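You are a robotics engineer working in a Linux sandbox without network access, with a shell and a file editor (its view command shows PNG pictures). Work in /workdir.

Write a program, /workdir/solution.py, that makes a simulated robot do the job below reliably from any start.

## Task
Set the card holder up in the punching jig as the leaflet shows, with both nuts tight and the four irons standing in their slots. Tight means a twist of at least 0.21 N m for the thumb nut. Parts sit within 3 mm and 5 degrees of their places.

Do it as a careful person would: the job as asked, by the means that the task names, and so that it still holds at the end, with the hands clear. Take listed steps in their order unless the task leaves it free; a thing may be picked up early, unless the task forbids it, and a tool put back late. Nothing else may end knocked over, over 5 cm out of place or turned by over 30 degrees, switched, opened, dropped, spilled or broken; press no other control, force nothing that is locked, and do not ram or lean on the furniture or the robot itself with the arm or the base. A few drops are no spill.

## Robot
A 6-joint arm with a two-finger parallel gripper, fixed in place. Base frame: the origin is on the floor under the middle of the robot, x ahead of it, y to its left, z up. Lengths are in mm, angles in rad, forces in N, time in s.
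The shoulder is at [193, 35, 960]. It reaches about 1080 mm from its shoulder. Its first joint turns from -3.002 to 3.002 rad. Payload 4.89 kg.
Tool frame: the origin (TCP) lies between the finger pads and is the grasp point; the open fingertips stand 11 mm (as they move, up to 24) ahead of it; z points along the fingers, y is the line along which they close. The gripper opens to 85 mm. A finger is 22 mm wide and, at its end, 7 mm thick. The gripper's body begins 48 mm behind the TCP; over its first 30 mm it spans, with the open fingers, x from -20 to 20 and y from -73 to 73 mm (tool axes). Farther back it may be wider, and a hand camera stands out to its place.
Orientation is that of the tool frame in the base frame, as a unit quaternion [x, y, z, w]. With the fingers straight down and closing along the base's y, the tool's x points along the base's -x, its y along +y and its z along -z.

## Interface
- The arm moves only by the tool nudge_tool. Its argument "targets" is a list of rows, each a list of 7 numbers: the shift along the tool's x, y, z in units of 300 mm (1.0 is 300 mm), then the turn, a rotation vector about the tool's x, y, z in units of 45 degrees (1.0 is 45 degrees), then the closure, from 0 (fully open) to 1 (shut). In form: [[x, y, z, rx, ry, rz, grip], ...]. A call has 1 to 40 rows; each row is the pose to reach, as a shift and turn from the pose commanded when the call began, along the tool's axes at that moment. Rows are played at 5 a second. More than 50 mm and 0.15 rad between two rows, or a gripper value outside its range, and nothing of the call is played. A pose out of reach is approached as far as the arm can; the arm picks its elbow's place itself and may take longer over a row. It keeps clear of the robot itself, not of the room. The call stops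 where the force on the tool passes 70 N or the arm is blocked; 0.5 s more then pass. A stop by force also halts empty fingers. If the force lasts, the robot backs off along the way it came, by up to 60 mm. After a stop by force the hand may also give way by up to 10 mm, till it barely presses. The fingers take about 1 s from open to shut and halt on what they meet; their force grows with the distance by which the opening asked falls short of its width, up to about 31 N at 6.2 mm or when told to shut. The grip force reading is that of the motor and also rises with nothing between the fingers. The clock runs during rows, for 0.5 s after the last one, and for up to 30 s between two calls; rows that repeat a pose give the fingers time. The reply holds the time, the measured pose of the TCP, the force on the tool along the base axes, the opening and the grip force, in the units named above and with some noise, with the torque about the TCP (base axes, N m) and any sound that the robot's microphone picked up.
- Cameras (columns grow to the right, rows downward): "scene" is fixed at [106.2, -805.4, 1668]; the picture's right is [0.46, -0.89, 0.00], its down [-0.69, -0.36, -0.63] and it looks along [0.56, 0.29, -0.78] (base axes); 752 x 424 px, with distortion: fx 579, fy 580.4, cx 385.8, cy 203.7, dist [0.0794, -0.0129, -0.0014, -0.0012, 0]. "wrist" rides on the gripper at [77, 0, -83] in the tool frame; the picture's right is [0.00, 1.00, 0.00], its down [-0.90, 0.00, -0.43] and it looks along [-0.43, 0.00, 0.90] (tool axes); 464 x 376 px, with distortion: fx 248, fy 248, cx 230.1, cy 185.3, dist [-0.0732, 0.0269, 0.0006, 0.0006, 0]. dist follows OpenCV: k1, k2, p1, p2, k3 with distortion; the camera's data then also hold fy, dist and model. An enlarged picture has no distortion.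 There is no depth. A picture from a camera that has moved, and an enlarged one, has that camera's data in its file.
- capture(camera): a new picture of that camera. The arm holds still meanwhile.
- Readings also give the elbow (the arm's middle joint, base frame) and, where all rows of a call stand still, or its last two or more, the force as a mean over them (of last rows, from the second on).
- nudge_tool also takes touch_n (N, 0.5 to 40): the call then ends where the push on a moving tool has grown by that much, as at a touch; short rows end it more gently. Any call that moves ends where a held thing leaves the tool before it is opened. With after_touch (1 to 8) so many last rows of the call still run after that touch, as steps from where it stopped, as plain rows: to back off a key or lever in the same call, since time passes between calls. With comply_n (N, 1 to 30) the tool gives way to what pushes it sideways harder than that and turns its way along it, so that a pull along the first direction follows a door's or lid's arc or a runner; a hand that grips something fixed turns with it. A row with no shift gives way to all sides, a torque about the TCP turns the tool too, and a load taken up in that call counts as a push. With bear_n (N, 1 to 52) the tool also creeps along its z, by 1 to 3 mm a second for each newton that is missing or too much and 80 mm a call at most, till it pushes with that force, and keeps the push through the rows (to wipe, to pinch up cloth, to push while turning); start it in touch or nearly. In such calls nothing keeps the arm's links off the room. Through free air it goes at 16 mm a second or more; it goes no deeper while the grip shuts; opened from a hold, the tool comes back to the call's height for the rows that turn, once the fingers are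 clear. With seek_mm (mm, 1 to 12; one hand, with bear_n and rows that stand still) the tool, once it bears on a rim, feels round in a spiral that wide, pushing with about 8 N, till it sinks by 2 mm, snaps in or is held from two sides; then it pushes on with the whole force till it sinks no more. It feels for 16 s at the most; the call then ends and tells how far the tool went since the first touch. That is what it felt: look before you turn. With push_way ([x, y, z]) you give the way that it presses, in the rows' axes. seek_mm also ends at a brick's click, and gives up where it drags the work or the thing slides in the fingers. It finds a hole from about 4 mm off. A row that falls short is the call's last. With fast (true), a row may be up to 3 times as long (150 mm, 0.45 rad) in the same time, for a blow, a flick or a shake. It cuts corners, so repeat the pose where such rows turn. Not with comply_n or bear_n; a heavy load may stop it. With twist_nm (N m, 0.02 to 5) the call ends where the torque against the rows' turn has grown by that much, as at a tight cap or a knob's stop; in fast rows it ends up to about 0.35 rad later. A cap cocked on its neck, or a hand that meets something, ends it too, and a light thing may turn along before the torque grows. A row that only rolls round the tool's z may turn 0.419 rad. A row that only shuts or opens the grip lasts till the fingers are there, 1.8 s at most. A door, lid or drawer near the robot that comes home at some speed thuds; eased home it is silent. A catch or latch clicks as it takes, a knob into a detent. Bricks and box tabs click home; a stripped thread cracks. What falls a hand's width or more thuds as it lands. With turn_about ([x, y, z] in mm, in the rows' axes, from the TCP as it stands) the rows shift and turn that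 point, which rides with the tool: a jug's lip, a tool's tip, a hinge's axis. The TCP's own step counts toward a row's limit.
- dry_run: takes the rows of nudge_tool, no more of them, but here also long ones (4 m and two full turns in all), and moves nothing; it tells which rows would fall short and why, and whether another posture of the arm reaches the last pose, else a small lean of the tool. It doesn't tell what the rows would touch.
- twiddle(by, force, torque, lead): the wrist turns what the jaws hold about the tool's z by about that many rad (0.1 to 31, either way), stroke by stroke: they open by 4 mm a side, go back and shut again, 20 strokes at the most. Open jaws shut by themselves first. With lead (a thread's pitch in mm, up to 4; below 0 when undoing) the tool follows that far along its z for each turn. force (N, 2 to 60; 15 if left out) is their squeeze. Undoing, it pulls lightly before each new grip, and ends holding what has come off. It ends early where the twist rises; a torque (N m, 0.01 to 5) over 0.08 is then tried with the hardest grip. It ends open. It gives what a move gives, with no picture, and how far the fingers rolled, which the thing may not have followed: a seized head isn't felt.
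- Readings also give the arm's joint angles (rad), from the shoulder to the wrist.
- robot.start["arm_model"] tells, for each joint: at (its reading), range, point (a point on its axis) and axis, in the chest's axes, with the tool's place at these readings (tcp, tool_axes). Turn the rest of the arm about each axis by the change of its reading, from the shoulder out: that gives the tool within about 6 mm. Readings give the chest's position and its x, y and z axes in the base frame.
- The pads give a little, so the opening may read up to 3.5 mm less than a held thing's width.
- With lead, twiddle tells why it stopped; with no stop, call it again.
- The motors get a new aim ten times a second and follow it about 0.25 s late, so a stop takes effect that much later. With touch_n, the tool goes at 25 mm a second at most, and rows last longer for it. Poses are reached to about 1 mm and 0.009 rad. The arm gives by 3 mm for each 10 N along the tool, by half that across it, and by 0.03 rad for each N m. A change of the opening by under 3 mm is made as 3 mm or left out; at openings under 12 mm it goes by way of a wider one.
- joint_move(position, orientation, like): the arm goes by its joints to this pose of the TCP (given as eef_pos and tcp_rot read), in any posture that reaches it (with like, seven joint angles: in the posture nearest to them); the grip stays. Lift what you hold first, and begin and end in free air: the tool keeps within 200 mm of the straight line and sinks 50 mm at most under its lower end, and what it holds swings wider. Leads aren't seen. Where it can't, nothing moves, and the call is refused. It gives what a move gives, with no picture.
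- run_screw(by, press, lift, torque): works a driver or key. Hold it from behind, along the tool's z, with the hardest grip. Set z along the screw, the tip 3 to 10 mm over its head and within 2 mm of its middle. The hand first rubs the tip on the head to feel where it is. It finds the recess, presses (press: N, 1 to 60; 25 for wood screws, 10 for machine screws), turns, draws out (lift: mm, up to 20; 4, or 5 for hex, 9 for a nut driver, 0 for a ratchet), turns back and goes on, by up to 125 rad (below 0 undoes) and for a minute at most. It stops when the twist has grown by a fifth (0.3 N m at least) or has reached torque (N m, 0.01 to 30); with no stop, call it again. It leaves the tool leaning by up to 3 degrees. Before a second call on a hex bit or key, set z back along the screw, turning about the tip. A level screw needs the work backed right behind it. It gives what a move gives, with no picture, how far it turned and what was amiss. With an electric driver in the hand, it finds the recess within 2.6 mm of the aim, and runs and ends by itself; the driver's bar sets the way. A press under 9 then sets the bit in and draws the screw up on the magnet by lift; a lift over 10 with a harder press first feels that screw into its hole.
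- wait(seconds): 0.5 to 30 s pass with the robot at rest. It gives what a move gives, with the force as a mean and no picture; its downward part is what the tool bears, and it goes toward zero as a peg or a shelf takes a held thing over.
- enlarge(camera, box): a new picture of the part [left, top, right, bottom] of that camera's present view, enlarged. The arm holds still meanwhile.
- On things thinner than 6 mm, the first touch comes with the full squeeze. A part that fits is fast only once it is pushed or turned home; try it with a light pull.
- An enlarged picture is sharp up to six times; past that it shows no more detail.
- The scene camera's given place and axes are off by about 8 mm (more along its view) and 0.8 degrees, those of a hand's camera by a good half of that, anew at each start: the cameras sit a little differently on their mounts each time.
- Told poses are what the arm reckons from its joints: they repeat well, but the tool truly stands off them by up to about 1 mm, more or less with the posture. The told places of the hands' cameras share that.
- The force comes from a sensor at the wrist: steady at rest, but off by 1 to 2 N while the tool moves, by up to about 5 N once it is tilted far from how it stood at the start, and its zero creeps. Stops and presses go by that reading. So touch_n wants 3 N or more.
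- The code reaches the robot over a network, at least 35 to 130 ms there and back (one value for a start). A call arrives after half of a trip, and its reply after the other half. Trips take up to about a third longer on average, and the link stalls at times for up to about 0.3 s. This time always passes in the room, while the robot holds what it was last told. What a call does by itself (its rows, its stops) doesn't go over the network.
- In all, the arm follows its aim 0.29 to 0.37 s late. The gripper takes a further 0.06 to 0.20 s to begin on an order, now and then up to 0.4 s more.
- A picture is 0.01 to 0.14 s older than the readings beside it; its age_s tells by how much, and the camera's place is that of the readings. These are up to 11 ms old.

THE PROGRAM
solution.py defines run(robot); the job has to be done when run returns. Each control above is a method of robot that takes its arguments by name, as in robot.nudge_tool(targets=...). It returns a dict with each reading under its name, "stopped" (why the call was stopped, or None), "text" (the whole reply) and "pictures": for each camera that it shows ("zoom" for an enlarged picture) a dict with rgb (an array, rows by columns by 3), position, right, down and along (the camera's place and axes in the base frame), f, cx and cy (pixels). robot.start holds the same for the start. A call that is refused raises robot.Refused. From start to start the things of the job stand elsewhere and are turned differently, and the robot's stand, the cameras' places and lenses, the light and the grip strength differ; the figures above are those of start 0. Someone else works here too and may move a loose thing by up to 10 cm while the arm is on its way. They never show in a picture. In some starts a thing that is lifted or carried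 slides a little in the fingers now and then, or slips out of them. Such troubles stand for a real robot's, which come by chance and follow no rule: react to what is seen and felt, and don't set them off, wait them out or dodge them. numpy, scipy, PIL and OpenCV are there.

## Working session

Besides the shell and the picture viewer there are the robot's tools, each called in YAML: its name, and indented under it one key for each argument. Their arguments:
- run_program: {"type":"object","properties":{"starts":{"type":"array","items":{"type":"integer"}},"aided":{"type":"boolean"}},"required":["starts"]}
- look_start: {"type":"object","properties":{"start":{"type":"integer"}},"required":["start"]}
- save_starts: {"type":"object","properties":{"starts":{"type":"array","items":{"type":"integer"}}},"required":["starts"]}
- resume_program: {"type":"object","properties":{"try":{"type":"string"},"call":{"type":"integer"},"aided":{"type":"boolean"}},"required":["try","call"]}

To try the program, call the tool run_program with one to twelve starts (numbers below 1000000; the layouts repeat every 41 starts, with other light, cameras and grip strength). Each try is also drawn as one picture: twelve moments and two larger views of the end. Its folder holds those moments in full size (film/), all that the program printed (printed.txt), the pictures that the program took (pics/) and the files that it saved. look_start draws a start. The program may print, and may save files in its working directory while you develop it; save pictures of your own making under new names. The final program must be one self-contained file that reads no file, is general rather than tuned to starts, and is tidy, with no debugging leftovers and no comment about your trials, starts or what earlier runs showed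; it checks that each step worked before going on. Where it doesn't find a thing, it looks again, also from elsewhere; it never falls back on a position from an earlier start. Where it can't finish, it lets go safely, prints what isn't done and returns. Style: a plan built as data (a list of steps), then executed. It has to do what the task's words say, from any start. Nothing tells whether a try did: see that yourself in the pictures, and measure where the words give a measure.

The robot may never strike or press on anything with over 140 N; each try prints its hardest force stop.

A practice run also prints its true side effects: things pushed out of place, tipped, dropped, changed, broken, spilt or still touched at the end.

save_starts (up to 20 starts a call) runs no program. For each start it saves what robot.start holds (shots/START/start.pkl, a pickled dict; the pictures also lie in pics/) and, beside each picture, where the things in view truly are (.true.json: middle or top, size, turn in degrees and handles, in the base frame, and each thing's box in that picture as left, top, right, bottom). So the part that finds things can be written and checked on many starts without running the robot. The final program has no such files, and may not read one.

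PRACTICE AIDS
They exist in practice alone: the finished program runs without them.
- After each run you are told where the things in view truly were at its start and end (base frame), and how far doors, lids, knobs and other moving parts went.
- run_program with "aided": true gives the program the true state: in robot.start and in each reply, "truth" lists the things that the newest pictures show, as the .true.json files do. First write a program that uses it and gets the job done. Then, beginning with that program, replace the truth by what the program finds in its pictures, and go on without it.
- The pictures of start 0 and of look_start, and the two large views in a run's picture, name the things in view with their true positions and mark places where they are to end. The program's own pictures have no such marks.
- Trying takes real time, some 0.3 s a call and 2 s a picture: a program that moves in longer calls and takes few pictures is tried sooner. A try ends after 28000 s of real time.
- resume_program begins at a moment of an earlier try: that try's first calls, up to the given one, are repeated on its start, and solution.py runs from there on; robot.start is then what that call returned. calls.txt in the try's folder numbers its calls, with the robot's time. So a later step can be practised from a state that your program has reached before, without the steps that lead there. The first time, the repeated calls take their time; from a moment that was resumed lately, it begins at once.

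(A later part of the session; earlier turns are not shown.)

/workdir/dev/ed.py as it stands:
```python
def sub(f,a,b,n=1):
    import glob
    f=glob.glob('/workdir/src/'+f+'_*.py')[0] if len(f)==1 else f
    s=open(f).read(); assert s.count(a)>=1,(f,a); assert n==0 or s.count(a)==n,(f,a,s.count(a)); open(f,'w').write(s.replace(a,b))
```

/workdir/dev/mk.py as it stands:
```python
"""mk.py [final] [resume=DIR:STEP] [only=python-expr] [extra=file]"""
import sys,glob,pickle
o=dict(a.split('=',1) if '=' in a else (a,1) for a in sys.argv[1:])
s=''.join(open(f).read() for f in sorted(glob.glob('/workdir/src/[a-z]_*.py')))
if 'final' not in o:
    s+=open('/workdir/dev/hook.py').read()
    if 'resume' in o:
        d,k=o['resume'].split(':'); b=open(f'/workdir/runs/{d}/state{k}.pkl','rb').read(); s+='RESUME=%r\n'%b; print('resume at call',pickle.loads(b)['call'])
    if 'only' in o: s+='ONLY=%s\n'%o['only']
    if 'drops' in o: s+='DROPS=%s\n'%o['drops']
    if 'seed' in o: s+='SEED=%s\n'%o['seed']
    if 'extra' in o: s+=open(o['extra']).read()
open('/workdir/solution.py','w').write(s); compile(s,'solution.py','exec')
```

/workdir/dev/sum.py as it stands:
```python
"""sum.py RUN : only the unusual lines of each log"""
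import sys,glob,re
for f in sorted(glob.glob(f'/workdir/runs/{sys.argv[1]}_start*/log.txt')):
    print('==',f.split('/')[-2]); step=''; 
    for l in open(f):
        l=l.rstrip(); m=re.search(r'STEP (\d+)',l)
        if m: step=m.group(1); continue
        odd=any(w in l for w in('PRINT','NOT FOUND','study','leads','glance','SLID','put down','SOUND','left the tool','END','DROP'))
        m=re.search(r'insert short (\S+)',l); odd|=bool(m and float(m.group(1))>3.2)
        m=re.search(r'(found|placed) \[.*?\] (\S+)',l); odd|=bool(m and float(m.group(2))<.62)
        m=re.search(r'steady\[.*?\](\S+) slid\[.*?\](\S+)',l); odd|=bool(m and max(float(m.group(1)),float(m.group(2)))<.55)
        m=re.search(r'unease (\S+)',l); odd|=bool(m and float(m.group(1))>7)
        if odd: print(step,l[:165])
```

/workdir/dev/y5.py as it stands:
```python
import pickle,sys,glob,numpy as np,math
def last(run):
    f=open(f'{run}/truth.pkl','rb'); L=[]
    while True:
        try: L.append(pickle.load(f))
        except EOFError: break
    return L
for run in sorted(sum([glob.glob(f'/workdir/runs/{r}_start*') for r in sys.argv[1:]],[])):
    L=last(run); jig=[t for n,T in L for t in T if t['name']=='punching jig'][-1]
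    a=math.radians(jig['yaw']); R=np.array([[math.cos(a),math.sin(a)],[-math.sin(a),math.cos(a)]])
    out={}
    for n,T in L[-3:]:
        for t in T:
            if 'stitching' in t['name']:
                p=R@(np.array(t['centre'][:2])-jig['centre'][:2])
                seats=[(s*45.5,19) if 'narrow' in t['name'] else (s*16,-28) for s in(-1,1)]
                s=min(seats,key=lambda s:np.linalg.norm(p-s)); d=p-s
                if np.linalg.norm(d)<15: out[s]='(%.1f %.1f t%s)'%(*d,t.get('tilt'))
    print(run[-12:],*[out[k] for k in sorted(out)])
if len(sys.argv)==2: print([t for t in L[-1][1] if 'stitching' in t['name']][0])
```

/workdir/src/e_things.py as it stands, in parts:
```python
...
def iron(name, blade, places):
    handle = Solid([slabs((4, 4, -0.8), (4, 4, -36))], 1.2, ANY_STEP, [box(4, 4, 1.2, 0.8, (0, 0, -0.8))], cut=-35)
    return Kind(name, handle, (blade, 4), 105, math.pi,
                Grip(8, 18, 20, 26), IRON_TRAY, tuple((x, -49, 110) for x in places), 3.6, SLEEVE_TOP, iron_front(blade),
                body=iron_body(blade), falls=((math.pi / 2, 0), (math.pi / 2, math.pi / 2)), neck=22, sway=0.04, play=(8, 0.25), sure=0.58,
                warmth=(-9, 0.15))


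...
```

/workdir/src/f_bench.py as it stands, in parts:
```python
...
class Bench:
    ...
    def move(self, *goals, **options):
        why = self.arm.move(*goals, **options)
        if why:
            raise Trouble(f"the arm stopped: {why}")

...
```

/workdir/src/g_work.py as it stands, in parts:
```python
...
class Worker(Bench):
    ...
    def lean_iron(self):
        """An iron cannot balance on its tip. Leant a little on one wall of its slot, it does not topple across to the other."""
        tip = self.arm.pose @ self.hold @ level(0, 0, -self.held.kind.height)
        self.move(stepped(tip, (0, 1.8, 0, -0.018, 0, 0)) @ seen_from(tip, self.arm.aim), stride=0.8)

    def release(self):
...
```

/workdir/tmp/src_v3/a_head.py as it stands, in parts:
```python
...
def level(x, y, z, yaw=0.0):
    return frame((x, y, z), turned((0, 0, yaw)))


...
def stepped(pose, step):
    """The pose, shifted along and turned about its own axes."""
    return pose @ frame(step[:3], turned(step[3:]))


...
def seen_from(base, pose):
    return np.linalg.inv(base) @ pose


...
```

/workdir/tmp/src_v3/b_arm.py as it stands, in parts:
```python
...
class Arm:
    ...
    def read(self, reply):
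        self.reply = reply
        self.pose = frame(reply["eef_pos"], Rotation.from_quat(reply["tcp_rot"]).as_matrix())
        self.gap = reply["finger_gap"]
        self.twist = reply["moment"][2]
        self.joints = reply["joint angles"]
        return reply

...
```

resume_program:
  try: "036_start91"
  call: 337
  aided: true

```text
start 91: the program ran to its end; ended at 974 s after 117 calls; force stops 0; side effects: none; picture: runs/037_start91/film.png
truly, at the start (base frame, mm): punching jig middle [770.0, -310.0, 775.0], turned -90.0 degrees; punching pad middle [711.0, 135.0, 760.0], turned -80.0 degrees; tan back panel middle [728.0, 12.0, 764.0], turned -84.0 degrees; brown pocket panel middle [745.0, -112.0, 764.0], turned -79.0 degrees; clear guide plate middle [706.0, -492.0, 779.0], turned -89.0 degrees; fibre washer middle [630.0, -447.0, 765.0], turned -89.0 degrees; fibre washer middle [631.0, -497.0, 765.0], turned -89.0 degrees; narrow stitching iron middle [628.0, -638.0, 807.0], turned -89.0 degrees; narrow stitching iron middle [627.0, -548.0, 807.0], turned -89.0 degrees; wide stitching iron middle [629.0, -683.0, 807.0], turned -89.0 degrees; wide stitching iron middle [628.0, -593.0, 807.0], turned -89.0 degrees; thumb nut middle [712.0, -612.0, 770.0], turned -89.0 degrees; thumb nut middle [713.0, -672.0, 770.0], turned -89.0 degrees; leather tray middle [728.0, 12.0, 756.0], turned -82.0 degrees
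truly, at the end (base frame, mm): punching jig middle [770.0, -310.0, 775.0], turned -90.0 degrees; punching pad middle [771.0, -310.0, 769.0], turned -90.0 degrees; tan back panel middle [771.0, -310.0, 775.0], turned -90.0 degrees; brown pocket panel middle [756.0, -310.0, 777.0], turned -90.0 degrees; clear guide plate middle [770.0, -311.0, 798.0], turned -90.0 degrees; fibre washer middle [756.0, -365.0, 785.0], turned -29.0 degrees; narrow stitching iron middle [790.0, -355.0, 828.0], turned 0.0 degrees; narrow stitching iron middle [790.0, -264.0, 828.0], turned 0.0 degrees; wide stitching iron middle [744.0, -327.0, 830.0], turned -90.0 degrees; wide stitching iron middle [744.0, -295.0, 830.0], turned -90.0 degrees; thumb nut middle [756.0, -256.0, 803.0], turned -39.0 degrees; thumb nut middle [756.0, -365.0, 803.0], turned 5.0 degrees; iron tray middle [675.0, -562.0, 765.0], turned -89.0 degrees; tape backing scrap middle [1038.0, -401.0, 750.0], its own corners [[1021.0, -400.0, 750.0], [1023.0, -408.0, 750.0], [1052.0, -403.0, 750.0], [1050.0, -396.0, 750.0]], 100% lying open; pencil middle [1074.0, -388.0, 754.0], turned -176.0 degrees; leather tray middle [728.0, 12.0, 756.0], turned -82.0 degrees
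```

```bash
cd /workdir && grep -E "lean|placed|insert" runs/037_start91/log.txt | cut -c1-150; python3 dev/y5.py 037
```

```text
370  839s  insert short 0.3 [ 0.  -0.3] [-1.0, -1.2, 0.8]
371  841s  lean [-0.9, -4.0, 0.3] [ 0.4 -1.6  0. ]
374  844s  placed [0.7 3.1 0.2 y-0.5 t3.3] 1.00 T[0.5 2.1 0. ] y-0 t2
395  879s  insert short 0.3 [ 0.4 -0.3] [-0.7, -1.2, 0.2]
396  881s  lean [-0.8, -4.0, -0.4] [ 0.4 -1.1  0. ]
399  884s  placed [0.7 3.1 0.2 y-0.3 t3.1] 1.00 T[0.4 2.  0. ] y-0 t2
424  924s  insert short -2.0 [0.4 0.1] [-0.7, -0.5, 1.0]
425  926s  lean [-3.9, 0.0, 0.9] [-1.2 -0.2  0.4]
428  930s  placed [-0.2 3.8 0.0 y0.4 t1.8] 1.00 T[ 1.9  0.8 -1. ] y-0 t2
449  966s  insert short -0.2 [-0.4  0.1] [-0.5, -0.7, 0.2]
450  968s  lean [-5.3, -0.6, 0.9] [-1.3 -0.2 -0. ]
453  972s  placed [0.5 3.4 -0.0 y0.3 t1.7] 0.92 T[ 1.6  0.9 -1. ] y-0 t2
/037_start91 (-0.5 1.0 t2) (1.0 2.0 t2) (1.0 2.0 t2) (-0.5 1.0 t2)
{'name': 'narrow stitching iron', 'centre': [790.0, -355.0, 828.0], 'size': [14.0, 8.0, 105.0], 'yaw': 0.0, 'tilt': 2, 'foot_top_z': [776.0, 881.0]}
```

```bash
cd /workdir && python3 - <<'E'
exec(open('dev/ed.py').read())
sub('g','(0, 1.8, 0, -0.018, 0, 0)','(0, 2.2, 0, 0, 0, 0)')
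E
python3 dev/mk.py resume=036_start91:14
```

```text
resume at call 337
```

resume_program:
  try: "036_start91"
  call: 337
  aided: true

```text
start 91: the program ran to its end; ended at 990 s after 129 calls; force stops 0; side effects: none; picture: runs/038_start91/film.png
truly, at the start (base frame, mm): punching jig middle [770.0, -310.0, 775.0], turned -90.0 degrees; punching pad middle [711.0, 135.0, 760.0], turned -80.0 degrees; tan back panel middle [728.0, 12.0, 764.0], turned -84.0 degrees; brown pocket panel middle [745.0, -112.0, 764.0], turned -79.0 degrees; clear guide plate middle [706.0, -492.0, 779.0], turned -89.0 degrees; fibre washer middle [630.0, -447.0, 765.0], turned -89.0 degrees; fibre washer middle [631.0, -497.0, 765.0], turned -89.0 degrees; narrow stitching iron middle [628.0, -638.0, 807.0], turned -89.0 degrees; narrow stitching iron middle [627.0, -548.0, 807.0], turned -89.0 degrees; wide stitching iron middle [629.0, -683.0, 807.0], turned -89.0 degrees; wide stitching iron middle [628.0, -593.0, 807.0], turned -89.0 degrees; thumb nut middle [712.0, -612.0, 770.0], turned -89.0 degrees; thumb nut middle [713.0, -672.0, 770.0], turned -89.0 degrees; leather tray middle [728.0, 12.0, 756.0], turned -82.0 degrees
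truly, at the end (base frame, mm): punching jig middle [770.0, -310.0, 775.0], turned -90.0 degrees; punching pad middle [771.0, -310.0, 769.0], turned -90.0 degrees; tan back panel middle [771.0, -310.0, 775.0], turned -90.0 degrees; brown pocket panel middle [756.0, -310.0, 777.0], turned -90.0 degrees; clear guide plate middle [770.0, -311.0, 798.0], turned -90.0 degrees; fibre washer middle [756.0, -365.0, 785.0], turned -29.0 degrees; narrow stitching iron middle [790.0, -355.0, 828.0], turned 0.0 degrees; narrow stitching iron middle [790.0, -264.0, 828.0], turned 0.0 degrees; wide stitching iron middle [743.0, -327.0, 830.0], turned -90.0 degrees; wide stitching iron middle [743.0, -295.0, 830.0], turned -90.0 degrees; thumb nut middle [756.0, -256.0, 803.0], turned -39.0 degrees; thumb nut middle [756.0, -365.0, 803.0], turned 5.0 degrees; iron tray middle [673.0, -562.0, 765.0], turned -90.0 degrees; tape backing scrap middle [1038.0, -401.0, 750.0], its own corners [[1021.0, -400.0, 750.0], [1023.0, -408.0, 750.0], [1052.0, -403.0, 750.0], [1050.0, -396.0, 750.0]], 100% lying open; pencil middle [1074.0, -388.0, 754.0], turned -176.0 degrees; leather tray middle [728.0, 12.0, 756.0], turned -82.0 degrees
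stand the right wide stitching iron: the arm stopped: stopped in row 5: the held thing left the tool; the commanded pose is now the measured one
```

```bash
cd /workdir && grep -E "lean|placed|insert" runs/038_start91/log.txt | cut -c1-150; python3 dev/y5.py 038
```

```text
364  830s  insert short -0.4 [-0.1 -0.3] [-0.8, -1.3, -0.2]
365  831s  lean [-0.7, -4.0, -0.7] [ 0.3 -1.1  0. ]
368  834s  placed [0.3 2.0 0.3 y0.1 t2.9] 1.00 T[0.3 1.9 0. ] y-0 t1
391  873s  insert short -0.0 [0.4 0.1] [-1.7, -0.6, 0.0]
392  874s  lean [-1.0, -3.3, -0.7] [ 0.1 -1.1  0.1]
395  877s  placed [0.6 2.5 0.1 y0.1 t2.8] 1.00 T[0.1 1.9 0. ] y-0 t2
415  910s  insert short -0.3 [ 0.5 -0.1] [-0.6, -1.2, 0.0]
416  912s  lean [-4.1, -0.6, 1.4] [-0.8 -0.1 -0.1]
419  916s  placed [-0.2 2.0 -0.1 y-0.0 t1.1] 0.96 T[ 0.7  1.1 -1. ] y-0 t1
437  942s  grasp unease 0.3 lean 0.07 wrist 0.5
461  983s  insert short -1.8 [0.3 0.1] [-1.1, -0.3, 2.4]
462  985s  lean [-2.7, -0.5, 2.4] [-1.  -0.2  0.7]
465  988s  placed [-0.3 1.8 -0.2 y-0.1 t1.1] 1.00 T[ 0.7  0.9 -1. ] y-0 t1
/038_start91 (-0.5 1.0 t1) (1.0 1.0 t1) (1.0 1.0 t1) (-0.5 1.0 t2)
{'name': 'narrow stitching iron', 'centre': [790.0, -355.0, 828.0], 'size': [14.0, 8.0, 105.0], 'yaw': 0.0, 'tilt': 2, 'foot_top_z': [776.0, 881.0]}
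```

```bash
cd /workdir && python3 - <<'E'
exec(open('dev/ed.py').read())
sub('g','''        tip = self.arm.pose @ self.hold @ level(0, 0, -self.held.kind.height)
        self.move(stepped(tip, (0, 2.2, 0, 0, 0, 0)) @ seen_from(tip, self.arm.aim), stride=0.8)
''','''        across = (self.arm.pose @ self.hold)[:2, 1]
        self.move(level(*2.7 * across, 0) @ self.arm.aim, stride=0.9)
''')
sub('g','Leant a little on one wall of its slot, it does not topple across to the other.','Set against one wall of its slot, it stays nearly upright there.')
sub('e','play=(8, 0.25)','play=(5, 0.25)')
E
python3 dev/mk.py
```

```text
(no output)
```

run_program:
  starts: [83,86,87,90,93,94,95,96]
  aided: true

```text
start 83: the program ran to its end; ended at 1000 s after 473 calls; force stops 0; side effects: none; picture: runs/039_start83/film.png
truly, at the start (base frame, mm): punching jig middle [670.0, -310.0, 775.0], turned -90.0 degrees; punching pad middle [638.0, 118.0, 760.0], turned -88.0 degrees; tan back panel middle [637.0, -7.0, 764.0], turned -92.0 degrees; brown pocket panel middle [637.0, -132.0, 764.0], turned -87.0 degrees; clear guide plate middle [611.0, -510.0, 779.0], turned -89.0 degrees; fibre washer middle [536.0, -466.0, 765.0], turned -89.0 degrees; fibre washer middle [536.0, -516.0, 765.0], turned -89.0 degrees; narrow stitching iron middle [534.0, -656.0, 807.0], turned -89.0 degrees; narrow stitching iron middle [533.0, -566.0, 807.0], turned -89.0 degrees; wide stitching iron middle [534.0, -701.0, 807.0], turned -89.0 degrees; wide stitching iron middle [533.0, -611.0, 807.0], turned -89.0 degrees; thumb nut middle [617.0, -630.0, 770.0], turned -89.0 degrees; thumb nut middle [618.0, -690.0, 770.0], turned -89.0 degrees; iron tray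 middle [582.0, -580.0, 765.0], turned -89.0 degrees
truly, at the end (base frame, mm): punching jig middle [670.0, -310.0, 775.0], turned -90.0 degrees; punching pad middle [670.0, -310.0, 769.0], turned -90.0 degrees; tan back panel middle [671.0, -310.0, 775.0], turned -90.0 degrees; brown pocket panel middle [656.0, -309.0, 777.0], turned -90.0 degrees; clear guide plate middle [670.0, -310.0, 798.0], turned -90.0 degrees; fibre washer middle [655.0, -364.0, 785.0], turned -30.0 degrees; narrow stitching iron middle [689.0, -354.0, 828.0], turned 0.0 degrees; narrow stitching iron middle [690.0, -263.0, 828.0], turned 0.0 degrees; wide stitching iron middle [644.0, -325.0, 830.0], turned -90.0 degrees; wide stitching iron middle [644.0, -294.0, 830.0], turned -90.0 degrees; thumb nut middle [656.0, -255.0, 803.0], turned -48.0 degrees; thumb nut middle [656.0, -364.0, 803.0], turned -27.0 degrees; iron tray middle [577.0, -580.0, 765.0], turned -90.0 degrees; tape backing scrap middle [938.0, -401.0, 750.0], its own corners [[922.0, -399.0, 750.0], [923.0, -408.0, 750.0], [952.0, -403.0, 750.0], [950.0, -396.0, 750.0]], 100% lying open; leather tray middle [637.0, -7.0, 756.0], turned -90.0 degrees; pencil middle [974.0, -388.0, 754.0], turned -176.0 degrees
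smooth the brown pocket panel: the brown pocket panel does not lie flat

start 86: the program ran to its end; ended at 1094 s after 479 calls; force stops 0; side effects: none; picture: runs/039_start86/film.png
truly, at the start (base frame, mm): punching jig middle [640.0, -359.0, 775.0], turned -8.0 degrees; punching pad middle [629.0, 50.0, 760.0], turned -85.0 degrees; tan back panel middle [635.0, -75.0, 764.0], turned -89.0 degrees; brown pocket panel middle [642.0, -200.0, 764.0], turned -84.0 degrees; clear guide plate middle [614.0, -593.0, 779.0], turned -91.0 degrees; fibre washer middle [540.0, -546.0, 765.0], turned -91.0 degrees; fibre washer middle [539.0, -596.0, 765.0], turned -91.0 degrees; narrow stitching iron middle [532.0, -736.0, 807.0], turned -91.0 degrees; narrow stitching iron middle [534.0, -646.0, 807.0], turned -91.0 degrees; wide stitching iron middle [531.0, -781.0, 807.0], turned -91.0 degrees; wide stitching iron middle [533.0, -691.0, 807.0], turned -91.0 degrees; thumb nut middle [616.0, -713.0, 770.0], turned -91.0 degrees; thumb nut middle [615.0, -773.0, 770.0], turned -91.0 degrees; leather tray middle [635.0, -75.0, 756.0], turned -87.0 degrees; double-sided tape roll middle [891.0, 106.0, 758.0], turned -90.0 degrees; lining cloth middle [952.0, -6.0, 756.0], its own corners [[790.0, 176.0, 750.0], [761.0, 20.0, 750.0], [1022.0, -188.0, 751.0], [1117.0, 15.0, 756.0]], 100% lying open
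truly, at the end (base frame, mm): punching jig middle [619.0, -351.0, 775.0], turned -21.0 degrees; punching pad middle [619.0, -352.0, 769.0], turned -20.0 degrees; tan back panel middle [620.0, -351.0, 775.0], turned -21.0 degrees; brown pocket panel middle [614.0, -365.0, 777.0], turned -19.0 degrees; clear guide plate middle [619.0, -352.0, 798.0], turned -21.0 degrees; fibre washer middle [665.0, -383.0, 786.0], turned -128.0 degrees; narrow stitching iron middle [670.0, -351.0, 828.0], turned -111.0 degrees; narrow stitching iron middle [585.0, -318.0, 828.0], turned -111.0 degrees; wide stitching iron middle [625.0, -383.0, 830.0], turned -21.0 degrees; wide stitching iron middle [595.0, -371.0, 830.0], turned -21.0 degrees; thumb nut middle [563.0, -345.0, 803.0], turned -166.0 degrees; thumb nut middle [665.0, -384.0, 803.0], turned -53.0 degrees; iron tray middle [581.0, -662.0, 765.0], turned -91.0 degrees; leather tray middle [635.0, -75.0, 756.0], turned -87.0 degrees; pencil middle [974.0, -438.0, 754.0], turned -176.0 degrees; punching leaflet middle [775.0, -757.0, 883.0], turned -102.0 degrees

start 87: the program ran to its end; ended at 1067 s after 465 calls; force stops 0; side effects: none; picture: runs/039_start87/film.png
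truly, at the start (base frame, mm): punching jig middle [655.0, -210.0, 775.0], turned -8.0 degrees; punching pad middle [555.0, 226.0, 760.0], turned -93.0 degrees; tan back panel middle [544.0, 101.0, 764.0], turned -97.0 degrees; brown pocket panel middle [533.0, -23.0, 764.0], turned -92.0 degrees; clear guide plate middle [556.0, -400.0, 779.0], turned -86.0 degrees; fibre washer middle [478.0, -359.0, 765.0], turned -86.0 degrees; fibre washer middle [481.0, -409.0, 765.0], turned -86.0 degrees; narrow stitching iron middle [486.0, -549.0, 807.0], turned -86.0 degrees; narrow stitching iron middle [480.0, -459.0, 807.0], turned -86.0 degrees; wide stitching iron middle [488.0, -594.0, 807.0], turned -86.0 degrees; wide stitching iron middle [483.0, -504.0, 807.0], turned -86.0 degrees; thumb nut middle [568.0, -519.0, 770.0], turned -86.0 degrees; thumb nut middle [572.0, -579.0, 770.0], turned -86.0 degrees; iron tray middle [530.0, -471.0, 765.0], turned -86.0 degrees
truly, at the end (base frame, mm): punching jig middle [655.0, -210.0, 775.0], turned -8.0 degrees; punching pad middle [656.0, -210.0, 769.0], turned 172.0 degrees; tan back panel middle [655.0, -210.0, 775.0], turned 172.0 degrees; brown pocket panel middle [653.0, -225.0, 777.0], turned -8.0 degrees; clear guide plate middle [655.0, -211.0, 798.0], turned -8.0 degrees; fibre washer middle [707.0, -231.0, 785.0], turned -97.0 degrees; narrow stitching iron middle [704.0, -199.0, 828.0], turned -98.0 degrees; narrow stitching iron middle [614.0, -186.0, 828.0], turned -98.0 degrees; wide stitching iron middle [668.0, -240.0, 830.0], turned -8.0 degrees; wide stitching iron middle [636.0, -235.0, 830.0], turned -8.0 degrees; thumb nut middle [599.0, -216.0, 803.0], turned -142.0 degrees; thumb nut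 middle [707.0, -232.0, 803.0], turned -105.0 degrees; tape backing scrap middle [888.0, -301.0, 750.0], its own corners [[872.0, -299.0, 750.0], [873.0, -308.0, 750.0], [902.0, -303.0, 750.0], [900.0, -296.0, 750.0]], 100% lying open; pencil middle [924.0, -288.0, 754.0], turned -176.0 degrees; iron tray middle [529.0, -471.0, 765.0], turned -86.0 degrees; mallet middle [881.0, -396.0, 757.0], turned -177.0 degrees

start 90: the program ran to its end; ended at 961 s after 437 calls; force stops 0; side effects: none; picture: runs/039_start90/film.png
truly, at the start (base frame, mm): punching jig middle [221.0, 693.0, 775.0], turned 9.0 degrees; punching pad middle [-231.0, 655.0, 760.0], turned -9.0 degrees; tan back panel middle [-108.0, 631.0, 764.0], turned -13.0 degrees; brown pocket panel middle [14.0, 607.0, 764.0], turned -8.0 degrees; clear guide plate middle [410.0, 620.0, 779.0], turned 0.0 degrees; fibre washer middle [365.0, 545.0, 765.0], turned 0.0 degrees; fibre washer middle [415.0, 545.0, 765.0], turned 0.0 degrees; narrow stitching iron middle [555.0, 541.0, 807.0], turned 0.0 degrees; narrow stitching iron middle [465.0, 541.0, 807.0], turned 0.0 degrees; wide stitching iron middle [600.0, 541.0, 807.0], turned 0.0 degrees; wide stitching iron middle [510.0, 541.0, 807.0], turned 0.0 degrees; thumb nut middle [530.0, 625.0, 770.0], turned 0.0 degrees; thumb nut middle [590.0, 625.0, 770.0], turned 0.0 degrees; iron tray middle [480.0, 590.0, 765.0], turned 0.0 degrees
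truly, at the end (base frame, mm): punching jig middle [221.0, 693.0, 775.0], turned 10.0 degrees; punching pad middle [221.0, 694.0, 769.0], turned -170.0 degrees; tan back panel middle [221.0, 693.0, 775.0], turned -171.0 degrees; brown pocket panel middle [223.0, 679.0, 777.0], turned 9.0 degrees; clear guide plate middle [221.0, 694.0, 798.0], turned 10.0 degrees; fibre washer middle [277.0, 688.0, 785.0], turned 70.0 degrees; narrow stitching iron middle [261.0, 720.0, 828.0], turned 100.0 degrees; narrow stitching iron middle [172.0, 705.0, 828.0], turned 99.0 degrees; wide stitching iron middle [241.0, 670.0, 830.0], turned 10.0 degrees; wide stitching iron middle [209.0, 664.0, 830.0], turned 10.0 degrees; thumb nut middle [170.0, 670.0, 803.0], turned 59.0 degrees; thumb nut middle [277.0, 689.0, 803.0], turned 73.0 degrees; iron tray middle [480.0, 588.0, 765.0], turned 0.0 degrees; tape backing scrap middle [301.0, 938.0, 750.0], its own corners [[299.0, 922.0, 750.0], [308.0, 923.0, 750.0], [303.0, 952.0, 750.0], [296.0, 950.0, 750.0]], 100% lying open; pencil middle [288.0, 974.0, 754.0], turned -86.0 degrees; mallet middle [396.0, 931.0, 757.0], turned -87.0 degrees
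smooth the brown pocket panel: the brown pocket panel does not lie flat

start 93: the program ran to its end; ended at 1043 s after 454 calls; force stops 0; side effects: none; picture: runs/039_start93/film.png
truly, at the start (base frame, mm): punching jig middle [705.0, -237.0, 775.0], turned 16.0 degrees; punching pad middle [598.0, 209.0, 760.0], turned -95.0 degrees; tan back panel middle [583.0, 85.0, 764.0], turned -99.0 degrees; brown pocket panel middle [567.0, -39.0, 764.0], turned -94.0 degrees; clear guide plate middle [620.0, -420.0, 779.0], turned -92.0 degrees; fibre washer middle [546.0, -373.0, 765.0], turned -92.0 degrees; fibre washer middle [545.0, -423.0, 765.0], turned -92.0 degrees; narrow stitching iron middle [537.0, -563.0, 807.0], turned -92.0 degrees; narrow stitching iron middle [539.0, -473.0, 807.0], turned -92.0 degrees; wide stitching iron middle [535.0, -608.0, 807.0], turned -92.0 degrees; wide stitching iron middle [538.0, -518.0, 807.0], turned -92.0 degrees; thumb nut middle [621.0, -540.0, 770.0], turned -92.0 degrees; thumb nut middle [620.0, -600.0, 770.0], turned -92.0 degrees; iron tray middle [588.0, -489.0, 765.0], turned -92.0 degrees
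truly, at the end (base frame, mm): punching jig middle [705.0, -237.0, 775.0], turned 16.0 degrees; punching pad middle [705.0, -236.0, 769.0], turned -164.0 degrees; tan back panel middle [705.0, -237.0, 775.0], turned -164.0 degrees; brown pocket panel middle [708.0, -251.0, 777.0], turned 16.0 degrees; clear guide plate middle [705.0, -237.0, 798.0], turned 16.0 degrees; fibre washer middle [656.0, -265.0, 785.0], turned -104.0 degrees; fibre washer middle [761.0, -235.0, 785.0], turned -104.0 degrees; narrow stitching iron middle [744.0, -206.0, 828.0], turned -74.0 degrees; narrow stitching iron middle [657.0, -231.0, 828.0], turned -74.0 degrees; wide stitching iron middle [728.0, -259.0, 830.0], turned 16.0 degrees; wide stitching iron middle [697.0, -267.0, 830.0], turned 16.0 degrees; thumb nut middle [656.0, -265.0, 803.0], turned -114.0 degrees; thumb nut middle [761.0, -235.0, 803.0], turned -87.0 degrees; tape backing scrap middle [938.0, -301.0, 750.0], its own corners [[922.0, -299.0, 750.0], [923.0, -308.0, 750.0], [952.0, -303.0, 750.0], [950.0, -296.0, 750.0]], 100% lying open; pencil middle [974.0, -288.0, 754.0], turned -176.0 degrees; mallet middle [931.0, -396.0, 757.0], turned -177.0 degrees
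lay the punching pad: the arm stopped: stopped in row 5: the held thing left the tool; the commanded pose is now the measured one

start 94: the program ran to its end; ended at 990 s after 436 calls; force stops 0; side effects: none; picture: runs/039_start94/film.png
truly, at the start (base frame, mm): punching jig middle [236.0, 622.0, 775.0], turned -81.0 degrees; punching pad middle [-223.0, 641.0, 760.0], turned 2.0 degrees; tan back panel middle [-98.0, 642.0, 764.0], turned -2.0 degrees; brown pocket panel middle [27.0, 643.0, 764.0], turned 3.0 degrees; clear guide plate middle [412.0, 625.0, 779.0], turned -4.0 degrees; fibre washer middle [361.0, 553.0, 765.0], turned -4.0 degrees; fibre washer middle [411.0, 550.0, 765.0], turned -4.0 degrees; narrow stitching iron middle [550.0, 535.0, 807.0], turned -4.0 degrees; narrow stitching iron middle [461.0, 542.0, 807.0], turned -4.0 degrees; wide stitching iron middle [595.0, 532.0, 807.0], turned -4.0 degrees; wide stitching iron middle [506.0, 539.0, 807.0], turned -4.0 degrees; thumb nut middle [532.0, 621.0, 770.0], turned -4.0 degrees; thumb nut middle [591.0, 617.0, 770.0], turned -4.0 degrees; leather tray middle [-98.0, 642.0, 756.0], turned 0.0 degrees
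truly, at the end (base frame, mm): punching jig middle [236.0, 622.0, 775.0], turned -81.0 degrees; punching pad middle [237.0, 622.0, 769.0], turned -81.0 degrees; tan back panel middle [236.0, 622.0, 775.0], turned -81.0 degrees; brown pocket panel middle [221.0, 620.0, 777.0], turned -82.0 degrees; clear guide plate middle [235.0, 622.0, 798.0], turned -81.0 degrees; fibre washer middle [213.0, 674.0, 785.0], turned -21.0 degrees; narrow stitching iron middle [262.0, 581.0, 828.0], turned 9.0 degrees; narrow stitching iron middle [247.0, 671.0, 828.0], turned 9.0 degrees; wide stitching iron middle [209.0, 602.0, 830.0], turned 99.0 degrees; wide stitching iron middle [204.0, 634.0, 830.0], turned 99.0 degrees; thumb nut middle [214.0, 674.0, 803.0], turned -29.0 degrees; thumb nut middle [231.0, 566.0, 803.0], turned -20.0 degrees; iron tray middle [479.0, 590.0, 765.0], turned -4.0 degrees; leather tray middle [-98.0, 642.0, 756.0], turned 0.0 degrees; tape backing scrap middle [301.0, 938.0, 750.0], its own corners [[299.0, 922.0, 750.0], [308.0, 923.0, 750.0], [303.0, 952.0, 750.0], [296.0, 950.0, 750.0]], 100% lying open; pencil middle [288.0, 974.0, 754.0], turned -86.0 degrees

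start 95: the program ran to its end; ended at 986 s after 450 calls; force stops 0; side effects: none; picture: runs/039_start95/film.png
truly, at the start (base frame, mm): punching jig middle [720.0, -260.0, 775.0], turned -90.0 degrees; punching pad middle [613.0, 175.0, 760.0], turned -79.0 degrees; tan back panel middle [634.0, 52.0, 764.0], turned -83.0 degrees; brown pocket panel middle [654.0, -72.0, 764.0], turned -78.0 degrees; clear guide plate middle [662.0, -451.0, 779.0], turned -93.0 degrees; fibre washer middle [590.0, -401.0, 765.0], turned -93.0 degrees; fibre washer middle [587.0, -451.0, 765.0], turned -93.0 degrees; narrow stitching iron middle [575.0, -591.0, 807.0], turned -93.0 degrees; narrow stitching iron middle [580.0, -501.0, 807.0], turned -93.0 degrees; wide stitching iron middle [572.0, -636.0, 807.0], turned -93.0 degrees; wide stitching iron middle [577.0, -546.0, 807.0], turned -93.0 degrees; thumb nut middle [660.0, -571.0, 770.0], turned -93.0 degrees; thumb nut middle [657.0, -631.0, 770.0], turned -93.0 degrees; leather tray middle [634.0, 52.0, 756.0], turned -81.0 degrees
truly, at the end (base frame, mm): punching jig middle [720.0, -260.0, 775.0], turned -90.0 degrees; punching pad middle [720.0, -260.0, 769.0], turned -90.0 degrees; tan back panel middle [721.0, -260.0, 775.0], turned -90.0 degrees; brown pocket panel middle [705.0, -260.0, 777.0], turned -90.0 degrees; clear guide plate middle [721.0, -260.0, 798.0], turned -90.0 degrees; fibre washer middle [706.0, -315.0, 785.0], turned -30.0 degrees; narrow stitching iron middle [740.0, -304.0, 828.0], turned 0.0 degrees; narrow stitching iron middle [740.0, -214.0, 828.0], turned 0.0 degrees; wide stitching iron middle [694.0, -276.0, 830.0], turned -90.0 degrees; wide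 stitching iron middle [694.0, -245.0, 830.0], turned -90.0 degrees; thumb nut middle [706.0, -206.0, 803.0], turned -43.0 degrees; thumb nut middle [706.0, -315.0, 803.0], turned -25.0 degrees; iron tray middle [627.0, -519.0, 765.0], turned -94.0 degrees; tape backing scrap middle [988.0, -351.0, 750.0], its own corners [[971.0, -350.0, 750.0], [973.0, -358.0, 750.0], [1002.0, -353.0, 750.0], [1000.0, -346.0, 750.0]], 100% lying open; pencil middle [1024.0, -338.0, 754.0], turned -176.0 degrees; leather tray middle [634.0, 52.0, 756.0], turned -81.0 degrees

start 96: the program ran to its end; ended at 1131 s after 527 calls; force stops 0; side effects: none; picture: runs/039_start96/film.png
truly, at the start (base frame, mm): punching jig middle [746.0, -311.0, 775.0], turned 160.0 degrees; punching pad middle [694.0, 154.0, 760.0], turned -81.0 degrees; tan back panel middle [709.0, 30.0, 764.0], turned -85.0 degrees; brown pocket panel middle [723.0, -94.0, 764.0], turned -80.0 degrees; clear guide plate middle [717.0, -520.0, 779.0], turned -92.0 degrees; fibre washer middle [644.0, -473.0, 765.0], turned -92.0 degrees; fibre washer middle [642.0, -523.0, 765.0], turned -92.0 degrees; narrow stitching iron middle [633.0, -663.0, 807.0], turned -92.0 degrees; narrow stitching iron middle [636.0, -573.0, 807.0], turned -92.0 degrees; wide stitching iron middle [632.0, -708.0, 807.0], turned -92.0 degrees; wide stitching iron middle [635.0, -618.0, 807.0], turned -92.0 degrees; thumb nut middle [718.0, -641.0, 770.0], turned -92.0 degrees; thumb nut middle [716.0, -701.0, 770.0], turned -92.0 degrees
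truly, at the end (base frame, mm): punching jig middle [746.0, -312.0, 775.0], turned 160.0 degrees; punching pad middle [746.0, -312.0, 769.0], turned -20.0 degrees; tan back panel middle [745.0, -312.0, 775.0], turned -20.0 degrees; brown pocket panel middle [750.0, -298.0, 777.0], turned 160.0 degrees; clear guide plate middle [746.0, -312.0, 798.0], turned 160.0 degrees; fibre washer middle [803.0, -317.0, 785.0], turned -140.0 degrees; narrow stitching iron middle [698.0, -315.0, 828.0], turned -110.0 degrees; narrow stitching iron middle [783.0, -346.0, 828.0], turned -110.0 degrees; wide stitching iron middle [741.0, -279.0, 830.0], turned -20.0 degrees; wide stitching iron middle [772.0, -290.0, 830.0], turned -20.0 degrees; thumb nut middle [802.0, -317.0, 803.0], turned -119.0 degrees; thumb nut middle [700.0, -280.0, 803.0], turned -123.0 degrees; leather tray middle [705.0, 29.0, 756.0], turned -82.0 degrees; tape backing scrap middle [1038.0, -401.0, 750.0], its own corners [[1022.0, -399.0, 750.0], [1023.0, -408.0, 750.0], [1052.0, -403.0, 750.0], [1050.0, -396.0, 750.0]], 100% lying open; iron tray middle [681.0, -589.0, 765.0], turned -92.0 degrees; leather card holder middle [1056.0, -182.0, 751.0], turned -69.0 degrees
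lay the tan back panel: the tan back panel is not in the fingers as it should be
lay the tan back panel: the tan back panel is not in the fingers as it should be
smooth the brown pocket panel: the brown pocket panel does not lie flat
```

```bash
cd /workdir && python3 dev/sum.py 039 | grep -v "glance\|SLID" | cut -c1-150; python3 dev/y5.py 039; grep -h " lean \[" runs/039_*/log.txt | awk '{print $4,$5}' | tr '\n' ' '
```

```text
== 039_start83
3 113  177s  placed [0.3 0.4 0.2 y-0.8 t0.0] 0.35 T[ 0.2 -0.6 -0.6] y-0 t5
4 120  189s PRINT smooth the brown pocket panel: the brown pocket panel does not lie flat
17 473 1000s END real 1144s
== 039_start86
3  95  156s  insert short 6.6 [0.3 0.1] [1.2, -0.3, -0.8]
14 370  912s  held  steady[2.5 0.7 0.0 y0.0 t1.7]0.52 slid[0.1 0.8 2.9 y0.0 t0.6]0.48 gap 8.0 T[-0.6 -0.6 -0.2] y-1 t0
17 479 1094s END real 2179s
== 039_start87
17 465 1067s END real 1328s
== 039_start90
3 103  166s  placed [-0.6 -0.3 -0.2 y0.4 t0.0] 0.52 T[ 0.6 -1.   1. ] y-1 t5
4 111  180s PRINT smooth the brown pocket panel: the brown pocket panel does not lie flat
17 437  961s END real 1111s
== 039_start93
1  44   76s    STOP nudge_tool stopped in row 5: the held thing left the tool; the commanded pose is  [597.8, 208.7, 832.1]
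1  44   76s PRINT lay the punching pad: the arm stopped: stopped in row 5: the held thing left the tool; the commanded pose is now the measured one
1  52   87s  study [598.3 208.8 765.1 y-95.3 t0.0] -> OK [599.2 206.7 765.2 y-91.0 t0.2] 0.99 T[-0.2  0.3 -0.2] y0 t0
5 151  259s  placed [0.3 -0.6 0.1 y0.1 t0.0] 0.61 T[-0.1  0.1 -3.3] y0 t1
17 454 1043s END real 1166s
== 039_start94
17 436  990s END real 1256s
== 039_start95
3 100  162s  insert short 7.3 [-0.3 -0. ] [-0.6, 0.1, -0.1]
17 450  986s END real 1168s
== 039_start96
2  73  123s  insert short 9.3 [ 0.1 -0.4] [1.2, -0.5, 0.8]
2  85  141s  insert short 4.1 [0.5 0.3] [1.0, -0.8, 1.3]
2 110  179s  insert short 9.0 [0.1 0.2] [0.6, 0.6, 1.4]
2 115  184s PRINT lay the tan back panel: the tan back panel is not in the fingers as it should be
2 119  187s PRINT lay the tan back panel: the tan back panel is not in the fingers as it should be
2 126  203s  put down [691.9 153.2 766.2 y-83.0 t0.1]
2 132  211s  study [691.9 153.2 766.2 y-83.0 t0.1] -> OK [691.5 157.5 757.2 y-83.2 t1.0] 0.97 T[-0.5  0.4 -0.2] y0 t0
2 132  211s  grasp unease 7.1 lean 0.45 wrist 1.3
4 195  318s PRINT smooth the brown pocket panel: the brown pocket panel does not lie flat
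10 350  707s  insert short 4.6 [ 0.3 -0.5] [-0.1, -1.3, 1.0]
17 527 1131s END real 1294s
/039_start83 (-1.5 1.0 t2) (0.0 2.0 t1) (-1.0 2.0 t1) (-1.5 -0.0 t1)
/039_start86 (1.9 -0.4 t1) (0.8 0.7 t1) (1.1 0.3 t1) (2.1 -0.7 t1)
/039_start87 (1.6 -0.9 t2) (0.7 0.6 t1) (1.0 0.1 t1) (1.5 -1.3 t1)
/039_start90 (-0.7 1.3 t1) (-0.9 1.5 t1) (-0.3 1.9 t1) (-1.4 0.6 t1)
/039_start93 (1.0 -0.0 t1) (0.0 1.4 t2) (0.0 0.5 t1) (0.5 0.0 t1)
/039_start94 (-1.2 -0.5 t1) (-0.9 -1.7 t1) (-0.5 -1.8 t1) (-0.9 0.3 t1)
/039_start95 (-0.5 1.0 t1) (1.0 2.0 t1) (-0.0 2.0 t1) (-1.5 1.0 t2)
/039_start96 (-0.9 0.3 t1) (-0.9 -1.6 t1) (-0.0 -1.3 t1) (-1.4 0.2 t1)
{'name': 'narrow stitching iron', 'centre': [698.0, -315.0, 828.0], 'size': [14.0, 8.0, 105.0], 'yaw': -110.0, 'tilt': 1, 'foot_top_z': [776.0, 881.0]}
[0.3, -3.4, [0.7, -2.6, [-3.9, -0.2, [-3.4, 0.6, [-2.6, 1.4, [-1.9, 1.1, [-1.1, -2.1, [-0.6, -3.2, [-3.4, 0.7, [-4.3, 0.8, [-1.1, -1.8, [0.1, -2.2, [2.5, 0.5, [4.1, 0.4, [0.7, -2.5, [1.7, -2.1, [-3.8, -2.0, [-3.3, -0.8, [0.9, -3.0, [1.5, -3.4, [0.6, -4.2, [0.7, -4.3, [4.1, 0.5, [3.5, 0.6, [-0.4, -2.1, [0.4, -3.4, [-2.7, 0.9, [-4.2, 0.5, [-3.0, 1.1, [-2.0, 0.4, [-1.7, -3.0, [-1.3, -3.1, 
```

```bash
cd /workdir; echo ---86; grep -E "STEP|glance|TRUTH punching jig|STOP|SOUND|MOMENT|insert|survey|feel" runs/039_start86/log.txt | cut -c1-150 | head -70
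```

```text
---86
  0    0s STEP 0 survey the bench (real 0s)
 32   50s  feel 7.7
 32   50s survey [ 0.6  1.5 -7.5 -4.8 -5.2  1.1] punc[641.1 -358.5 764.4 y-8.3 t0.0] iron[583.5 -665.9 762.4 y-90.9 t0.0] leat[634.7 -74.4 762.4 y-87.
 32   50s STEP 1 lay the punching pad (real 40s)
 51   86s  insert short -0.1 [-0.1  0. ] [1.1, -0.8, 0.1]
 54   89s STEP 2 lay the tan back panel (real 70s)
 72  120s  insert short 0.7 [ 0.3 -0.1] [0.5, -0.6, 0.1]
 75  123s STEP 3 lay the brown pocket panel (real 104s)
 95  156s  insert short 6.6 [0.3 0.1] [1.2, -0.3, -0.8]
105  171s  insert short 3.0 [ 0.5 -0.3] [1.5, -0.3, 1.8]
108  174s STEP 4 smooth the brown pocket panel (real 158s)
114  185s  feel -0.6
118  194s  feel -0.8
118  194s STEP 5 lay the clear guide plate (real 172s)
121  198s  glance iron tray 0.58 [-4.0 -0.2 0.0 y-0.1 t0.0]
136  222s  insert short -0.0 [-0.  -0.1] [0.1, -0.6, 0.2]
139  226s STEP 6 lay the left fibre washer (real 201s)
142  232s  glance iron tray 0.55 [-4.4 -0.5 0.0 y-0.2 t0.0]
162  264s  insert short 0.7 [-0.  -0.8] [0.6, -0.3, 0.4]
165  267s STEP 7 lay the right fibre washer (real 247s)
168  271s  glance iron tray 0.66 [-4.9 -0.4 0.0 y-0.1 t0.0]
191  308s  insert short 1.2 [-0.1 -0.6] [1.3, -0.7, 0.6]
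194  311s STEP 8 start the left thumb nut (real 296s)
197  316s  glance iron tray 0.68 [-5.1 0.4 0.0 y-0.1 t0.0]
219  351s  insert short -0.9 [-0.4  0.1] [1.0, -1.0, -0.1]
222  354s STEP 9 screw down the left thumb nut (real 337s)
249  574s    STOP twiddle the grip shut on nothing [582.8, -364.5, 835.7]
249  574s    MOMENT [0.13, 0.04, 0.0] 0.0 24.4
253  580s  glance punching jig 0.54 [-21.3 4.1 40.1 y-12.5 t0.0]
257  583s STEP 10 start the right thumb nut (real 867s)
260  588s  glance iron tray 0.70 [-5.0 -0.1 0.0 y-0.1 t0.0]
270  606s  glance punching jig 0.60 [-1.5 -1.1 40.1 y-0.2 t0.0]
275  612s  insert short -1.0 [ 0.5 -0.2] [0.6, -0.3, -2.1]
278  616s STEP 11 screw down the right thumb nut (real 994s)
304  798s    STOP twiddle the twist at the wrist rose to the torque asked for [665.7, -383.2, 832.2]
304  798s    MOMENT [-0.01, 0.13, 0.0] 42.4 0.1
308  803s STEP 12 tighten the left thumb nut (real 1775s)
318  816s    STOP nudge_tool stopped in row 3: the torque grew by the amount asked; the commanded p [563.8, -344.5, 830.7]
318  816s    MOMENT [0.05, 0.24, 0.12] 27.2 45.0
320  820s STEP 13 tighten the right thumb nut (real 1804s)
333  844s    MOMENT [0.03, 0.11, 0.11] 27.2 44.0
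345  868s    MOMENT [-0.04, 0.23, 0.17] 27.2 45.2
355  888s    STOP nudge_tool stopped in row 18: the torque grew by the amount asked; the commanded  [665.9, -383.4, 831.4]
355  888s    MOMENT [0.01, 0.18, -0.18] 26.8 45.3
357  891s STEP 14 stand the left narrow stitching iron (real 1985s)
381  931s  insert short 0.1 [0.  0.3] [0.6, 0.0, -0.2]
385  936s STEP 15 stand the right narrow stitching iron (real 2034s)
409  978s  insert short 0.1 [0.3 0.3] [1.7, 0.0, 0.5]
413  984s STEP 16 stand the left wide stitching iron (real 2089s)
440 1028s  insert short -0.7 [ 0.1 -0. ] [0.3, 0.7, 2.9]
444 1034s STEP 17 stand the right wide stitching iron (real 2134s)
474 1086s  insert short -0.2 [0.3 0.3] [1.5, 0.0, -0.1]
```

```bash
cd /workdir && sed -n '/STEP 2 /,/STEP 3 /p' runs/039_start96/log.txt | cut -c1-160; sed -n '/STEP 2 /,/STEP 3 /p' runs/036_start89/log.txt | cut -c1-160
```

```text
 52   88s STEP 2 lay the tan back panel (real 69s)
 55   93s  found [708.5 28.1 765.6 y-85.2 t0.0] 0.77 T[ 0.5  1.9 -0.6] y0 t0
 66  110s  held  steady[-0.2 -1.1 0.1 y0.2 t0.4]0.88 slid[-0.1 -1.1 0.1 y0.2 t0.4]0.88 gap 68.0 T[-0.5  1.2 -0.6] y0 t0
 73  123s  insert short 9.3 [ 0.1 -0.4] [1.2, -0.5, 0.8]
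 78  127s  held  steady[0.5 0.3 0.2 y-0.0 t1.5]0.91 slid[0.4 0.3 0.3 y0.1 t1.5]0.89 gap 68.0 T[-1.4  1.2 -1.7] y0 t2
 85  141s  insert short 4.1 [0.5 0.3] [1.0, -0.8, 1.3]
 90  146s  held  steady[1.0 0.6 0.0 y-0.1 t5.5]0.47 slid[0.2 -0.1 1.5 y-0.1 t6.4]0.86 gap 68.0 T[-2.5  1.7 -4.3] y0 t6
 99  163s  insert short 3.1 [0.2 0.2] [0.8, 0.2, 1.3]
104  167s  held  steady[1.3 0.5 0.1 y-0.0 t5.2]0.45 slid[-0.1 -0.5 1.9 y0.1 t6.2]0.91 gap 68.0 T[-3.7  1.2 -4.7] y0 t6
110  179s  insert short 9.0 [0.1 0.2] [0.6, 0.6, 1.4]
115  184s PRINT lay the tan back panel: the tan back panel is not in the fingers as it should be
119  187s PRINT lay the tan back panel: the tan back panel is not in the fingers as it should be
126  203s  put down [691.9 153.2 766.2 y-83.0 t0.1]
132  211s  study [691.9 153.2 766.2 y-83.0 t0.1] -> OK [691.5 157.5 757.2 y-83.2 t1.0] 0.97 T[-0.5  0.4 -0.2] y0 t0
132  211s  grasp unease 7.1 lean 0.45 wrist 1.3
135  217s  found [690.4 156.8 756.8 y-83.3 t1.0] 0.90 T[0.6 1.2 0.2] y0 t0
145  234s  held  steady[-1.5 0.1 0.2 y1.3 t0.8]0.91 slid[-0.2 0.1 -0.4 y0.9 t1.4]0.50 gap 67.6 T[-0.6  1.2 -1. ] y-0 t1
156  250s   settle 9 [-0.1   0.19]
157  256s  insert short -0.3 [-0.1  0.3] [1.2, -1.2, 0.6]
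160  259s  placed [-0.0 0.4 0.1 y-0.2 t0.0] 1.00 T[ 0.2  1.2 -0.4] y0 t0
160  259s STEP 3 lay the brown pocket panel (real 253s)
 54   87s STEP 2 lay the tan back panel (real 88s)
 57   91s  NOT FOUND [582.9 2.0 764.9 y-86.0 t0.0] 0.87 T[ 1.1 -0.   0.1] y-0 t0
 60   94s  found [583.1 1.4 764.7 y-86.0 t0.0] 0.97 T[0.9 0.6 0.3] y-0 t0
 73  114s  held  steady[-0.8 -1.1 -0.2 y-0.1 t0.3]0.89 slid[-0.3 -1.1 -1.0 y0.0 t0.9]0.70 gap 68.1 T[ 1.6 -0.5  0.2] y-0 t0
 78  125s  insert short 4.4 [ 0.5 -0.9] [0.0, 0.1, 0.7]
 81  128s  glance punching jig 0.27 [-0.3 -0.0 0.0 y-0.3 t0.0]
 82  128s  held  steady[4.6 0.6 0.3 y0.6 t3.2]0.67 slid[-0.1 0.4 0.2 y0.1 t3.4]0.59 gap 68.1 T[ 0.2  4.2 -3.8] y-0 t6
 87  138s  insert short 10.6 [0.5 0.2] [-0.3, 0.1, 0.5]
 92  142s PRINT lay the tan back panel: the tan back panel is not in the fingers as it should be
 95  146s  glance punching jig 0.54 [1.1 0.2 0.0 y-0.0 t0.0]
 96  146s PRINT lay the tan back panel: the tan back panel is not in the fingers as it should be
103  161s  put down [570.6 107.2 766.9 y-84.3 t0.3]
109  169s  study [570.6 107.2 766.9 y-84.3 t0.3] -> OK [569.2 112.6 756.6 y-85.0 t0.4] 0.91 T[1.8 0.4 0.4] y-0 t0
109  169s  grasp unease 7.2 lean 0.46 wrist 1.2
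112  175s  found [569.7 112.8 757.1 y-85.1 t0.4] 1.00 T[ 1.3  0.2 -0.1] y0 t0
123  193s  held  steady[-1.0 0.0 -0.1 y-1.3 t0.4]0.87 slid[-0.1 0.1 -0.7 y-1.2 t0.6]0.50 gap 68.1 T[ 1.5  0.  -0.7] y-0 t0
131  208s  insert short 0.8 [-0.1  0.2] [-0.2, 0.0, -0.1]
134  211s  placed [-0.1 -0.1 1.4 y-0.3 t0.0] 0.98 T[ 1.3 -0.1  0.7] y-0 t0
134  211s STEP 3 lay the brown pocket panel (real 251s)
```

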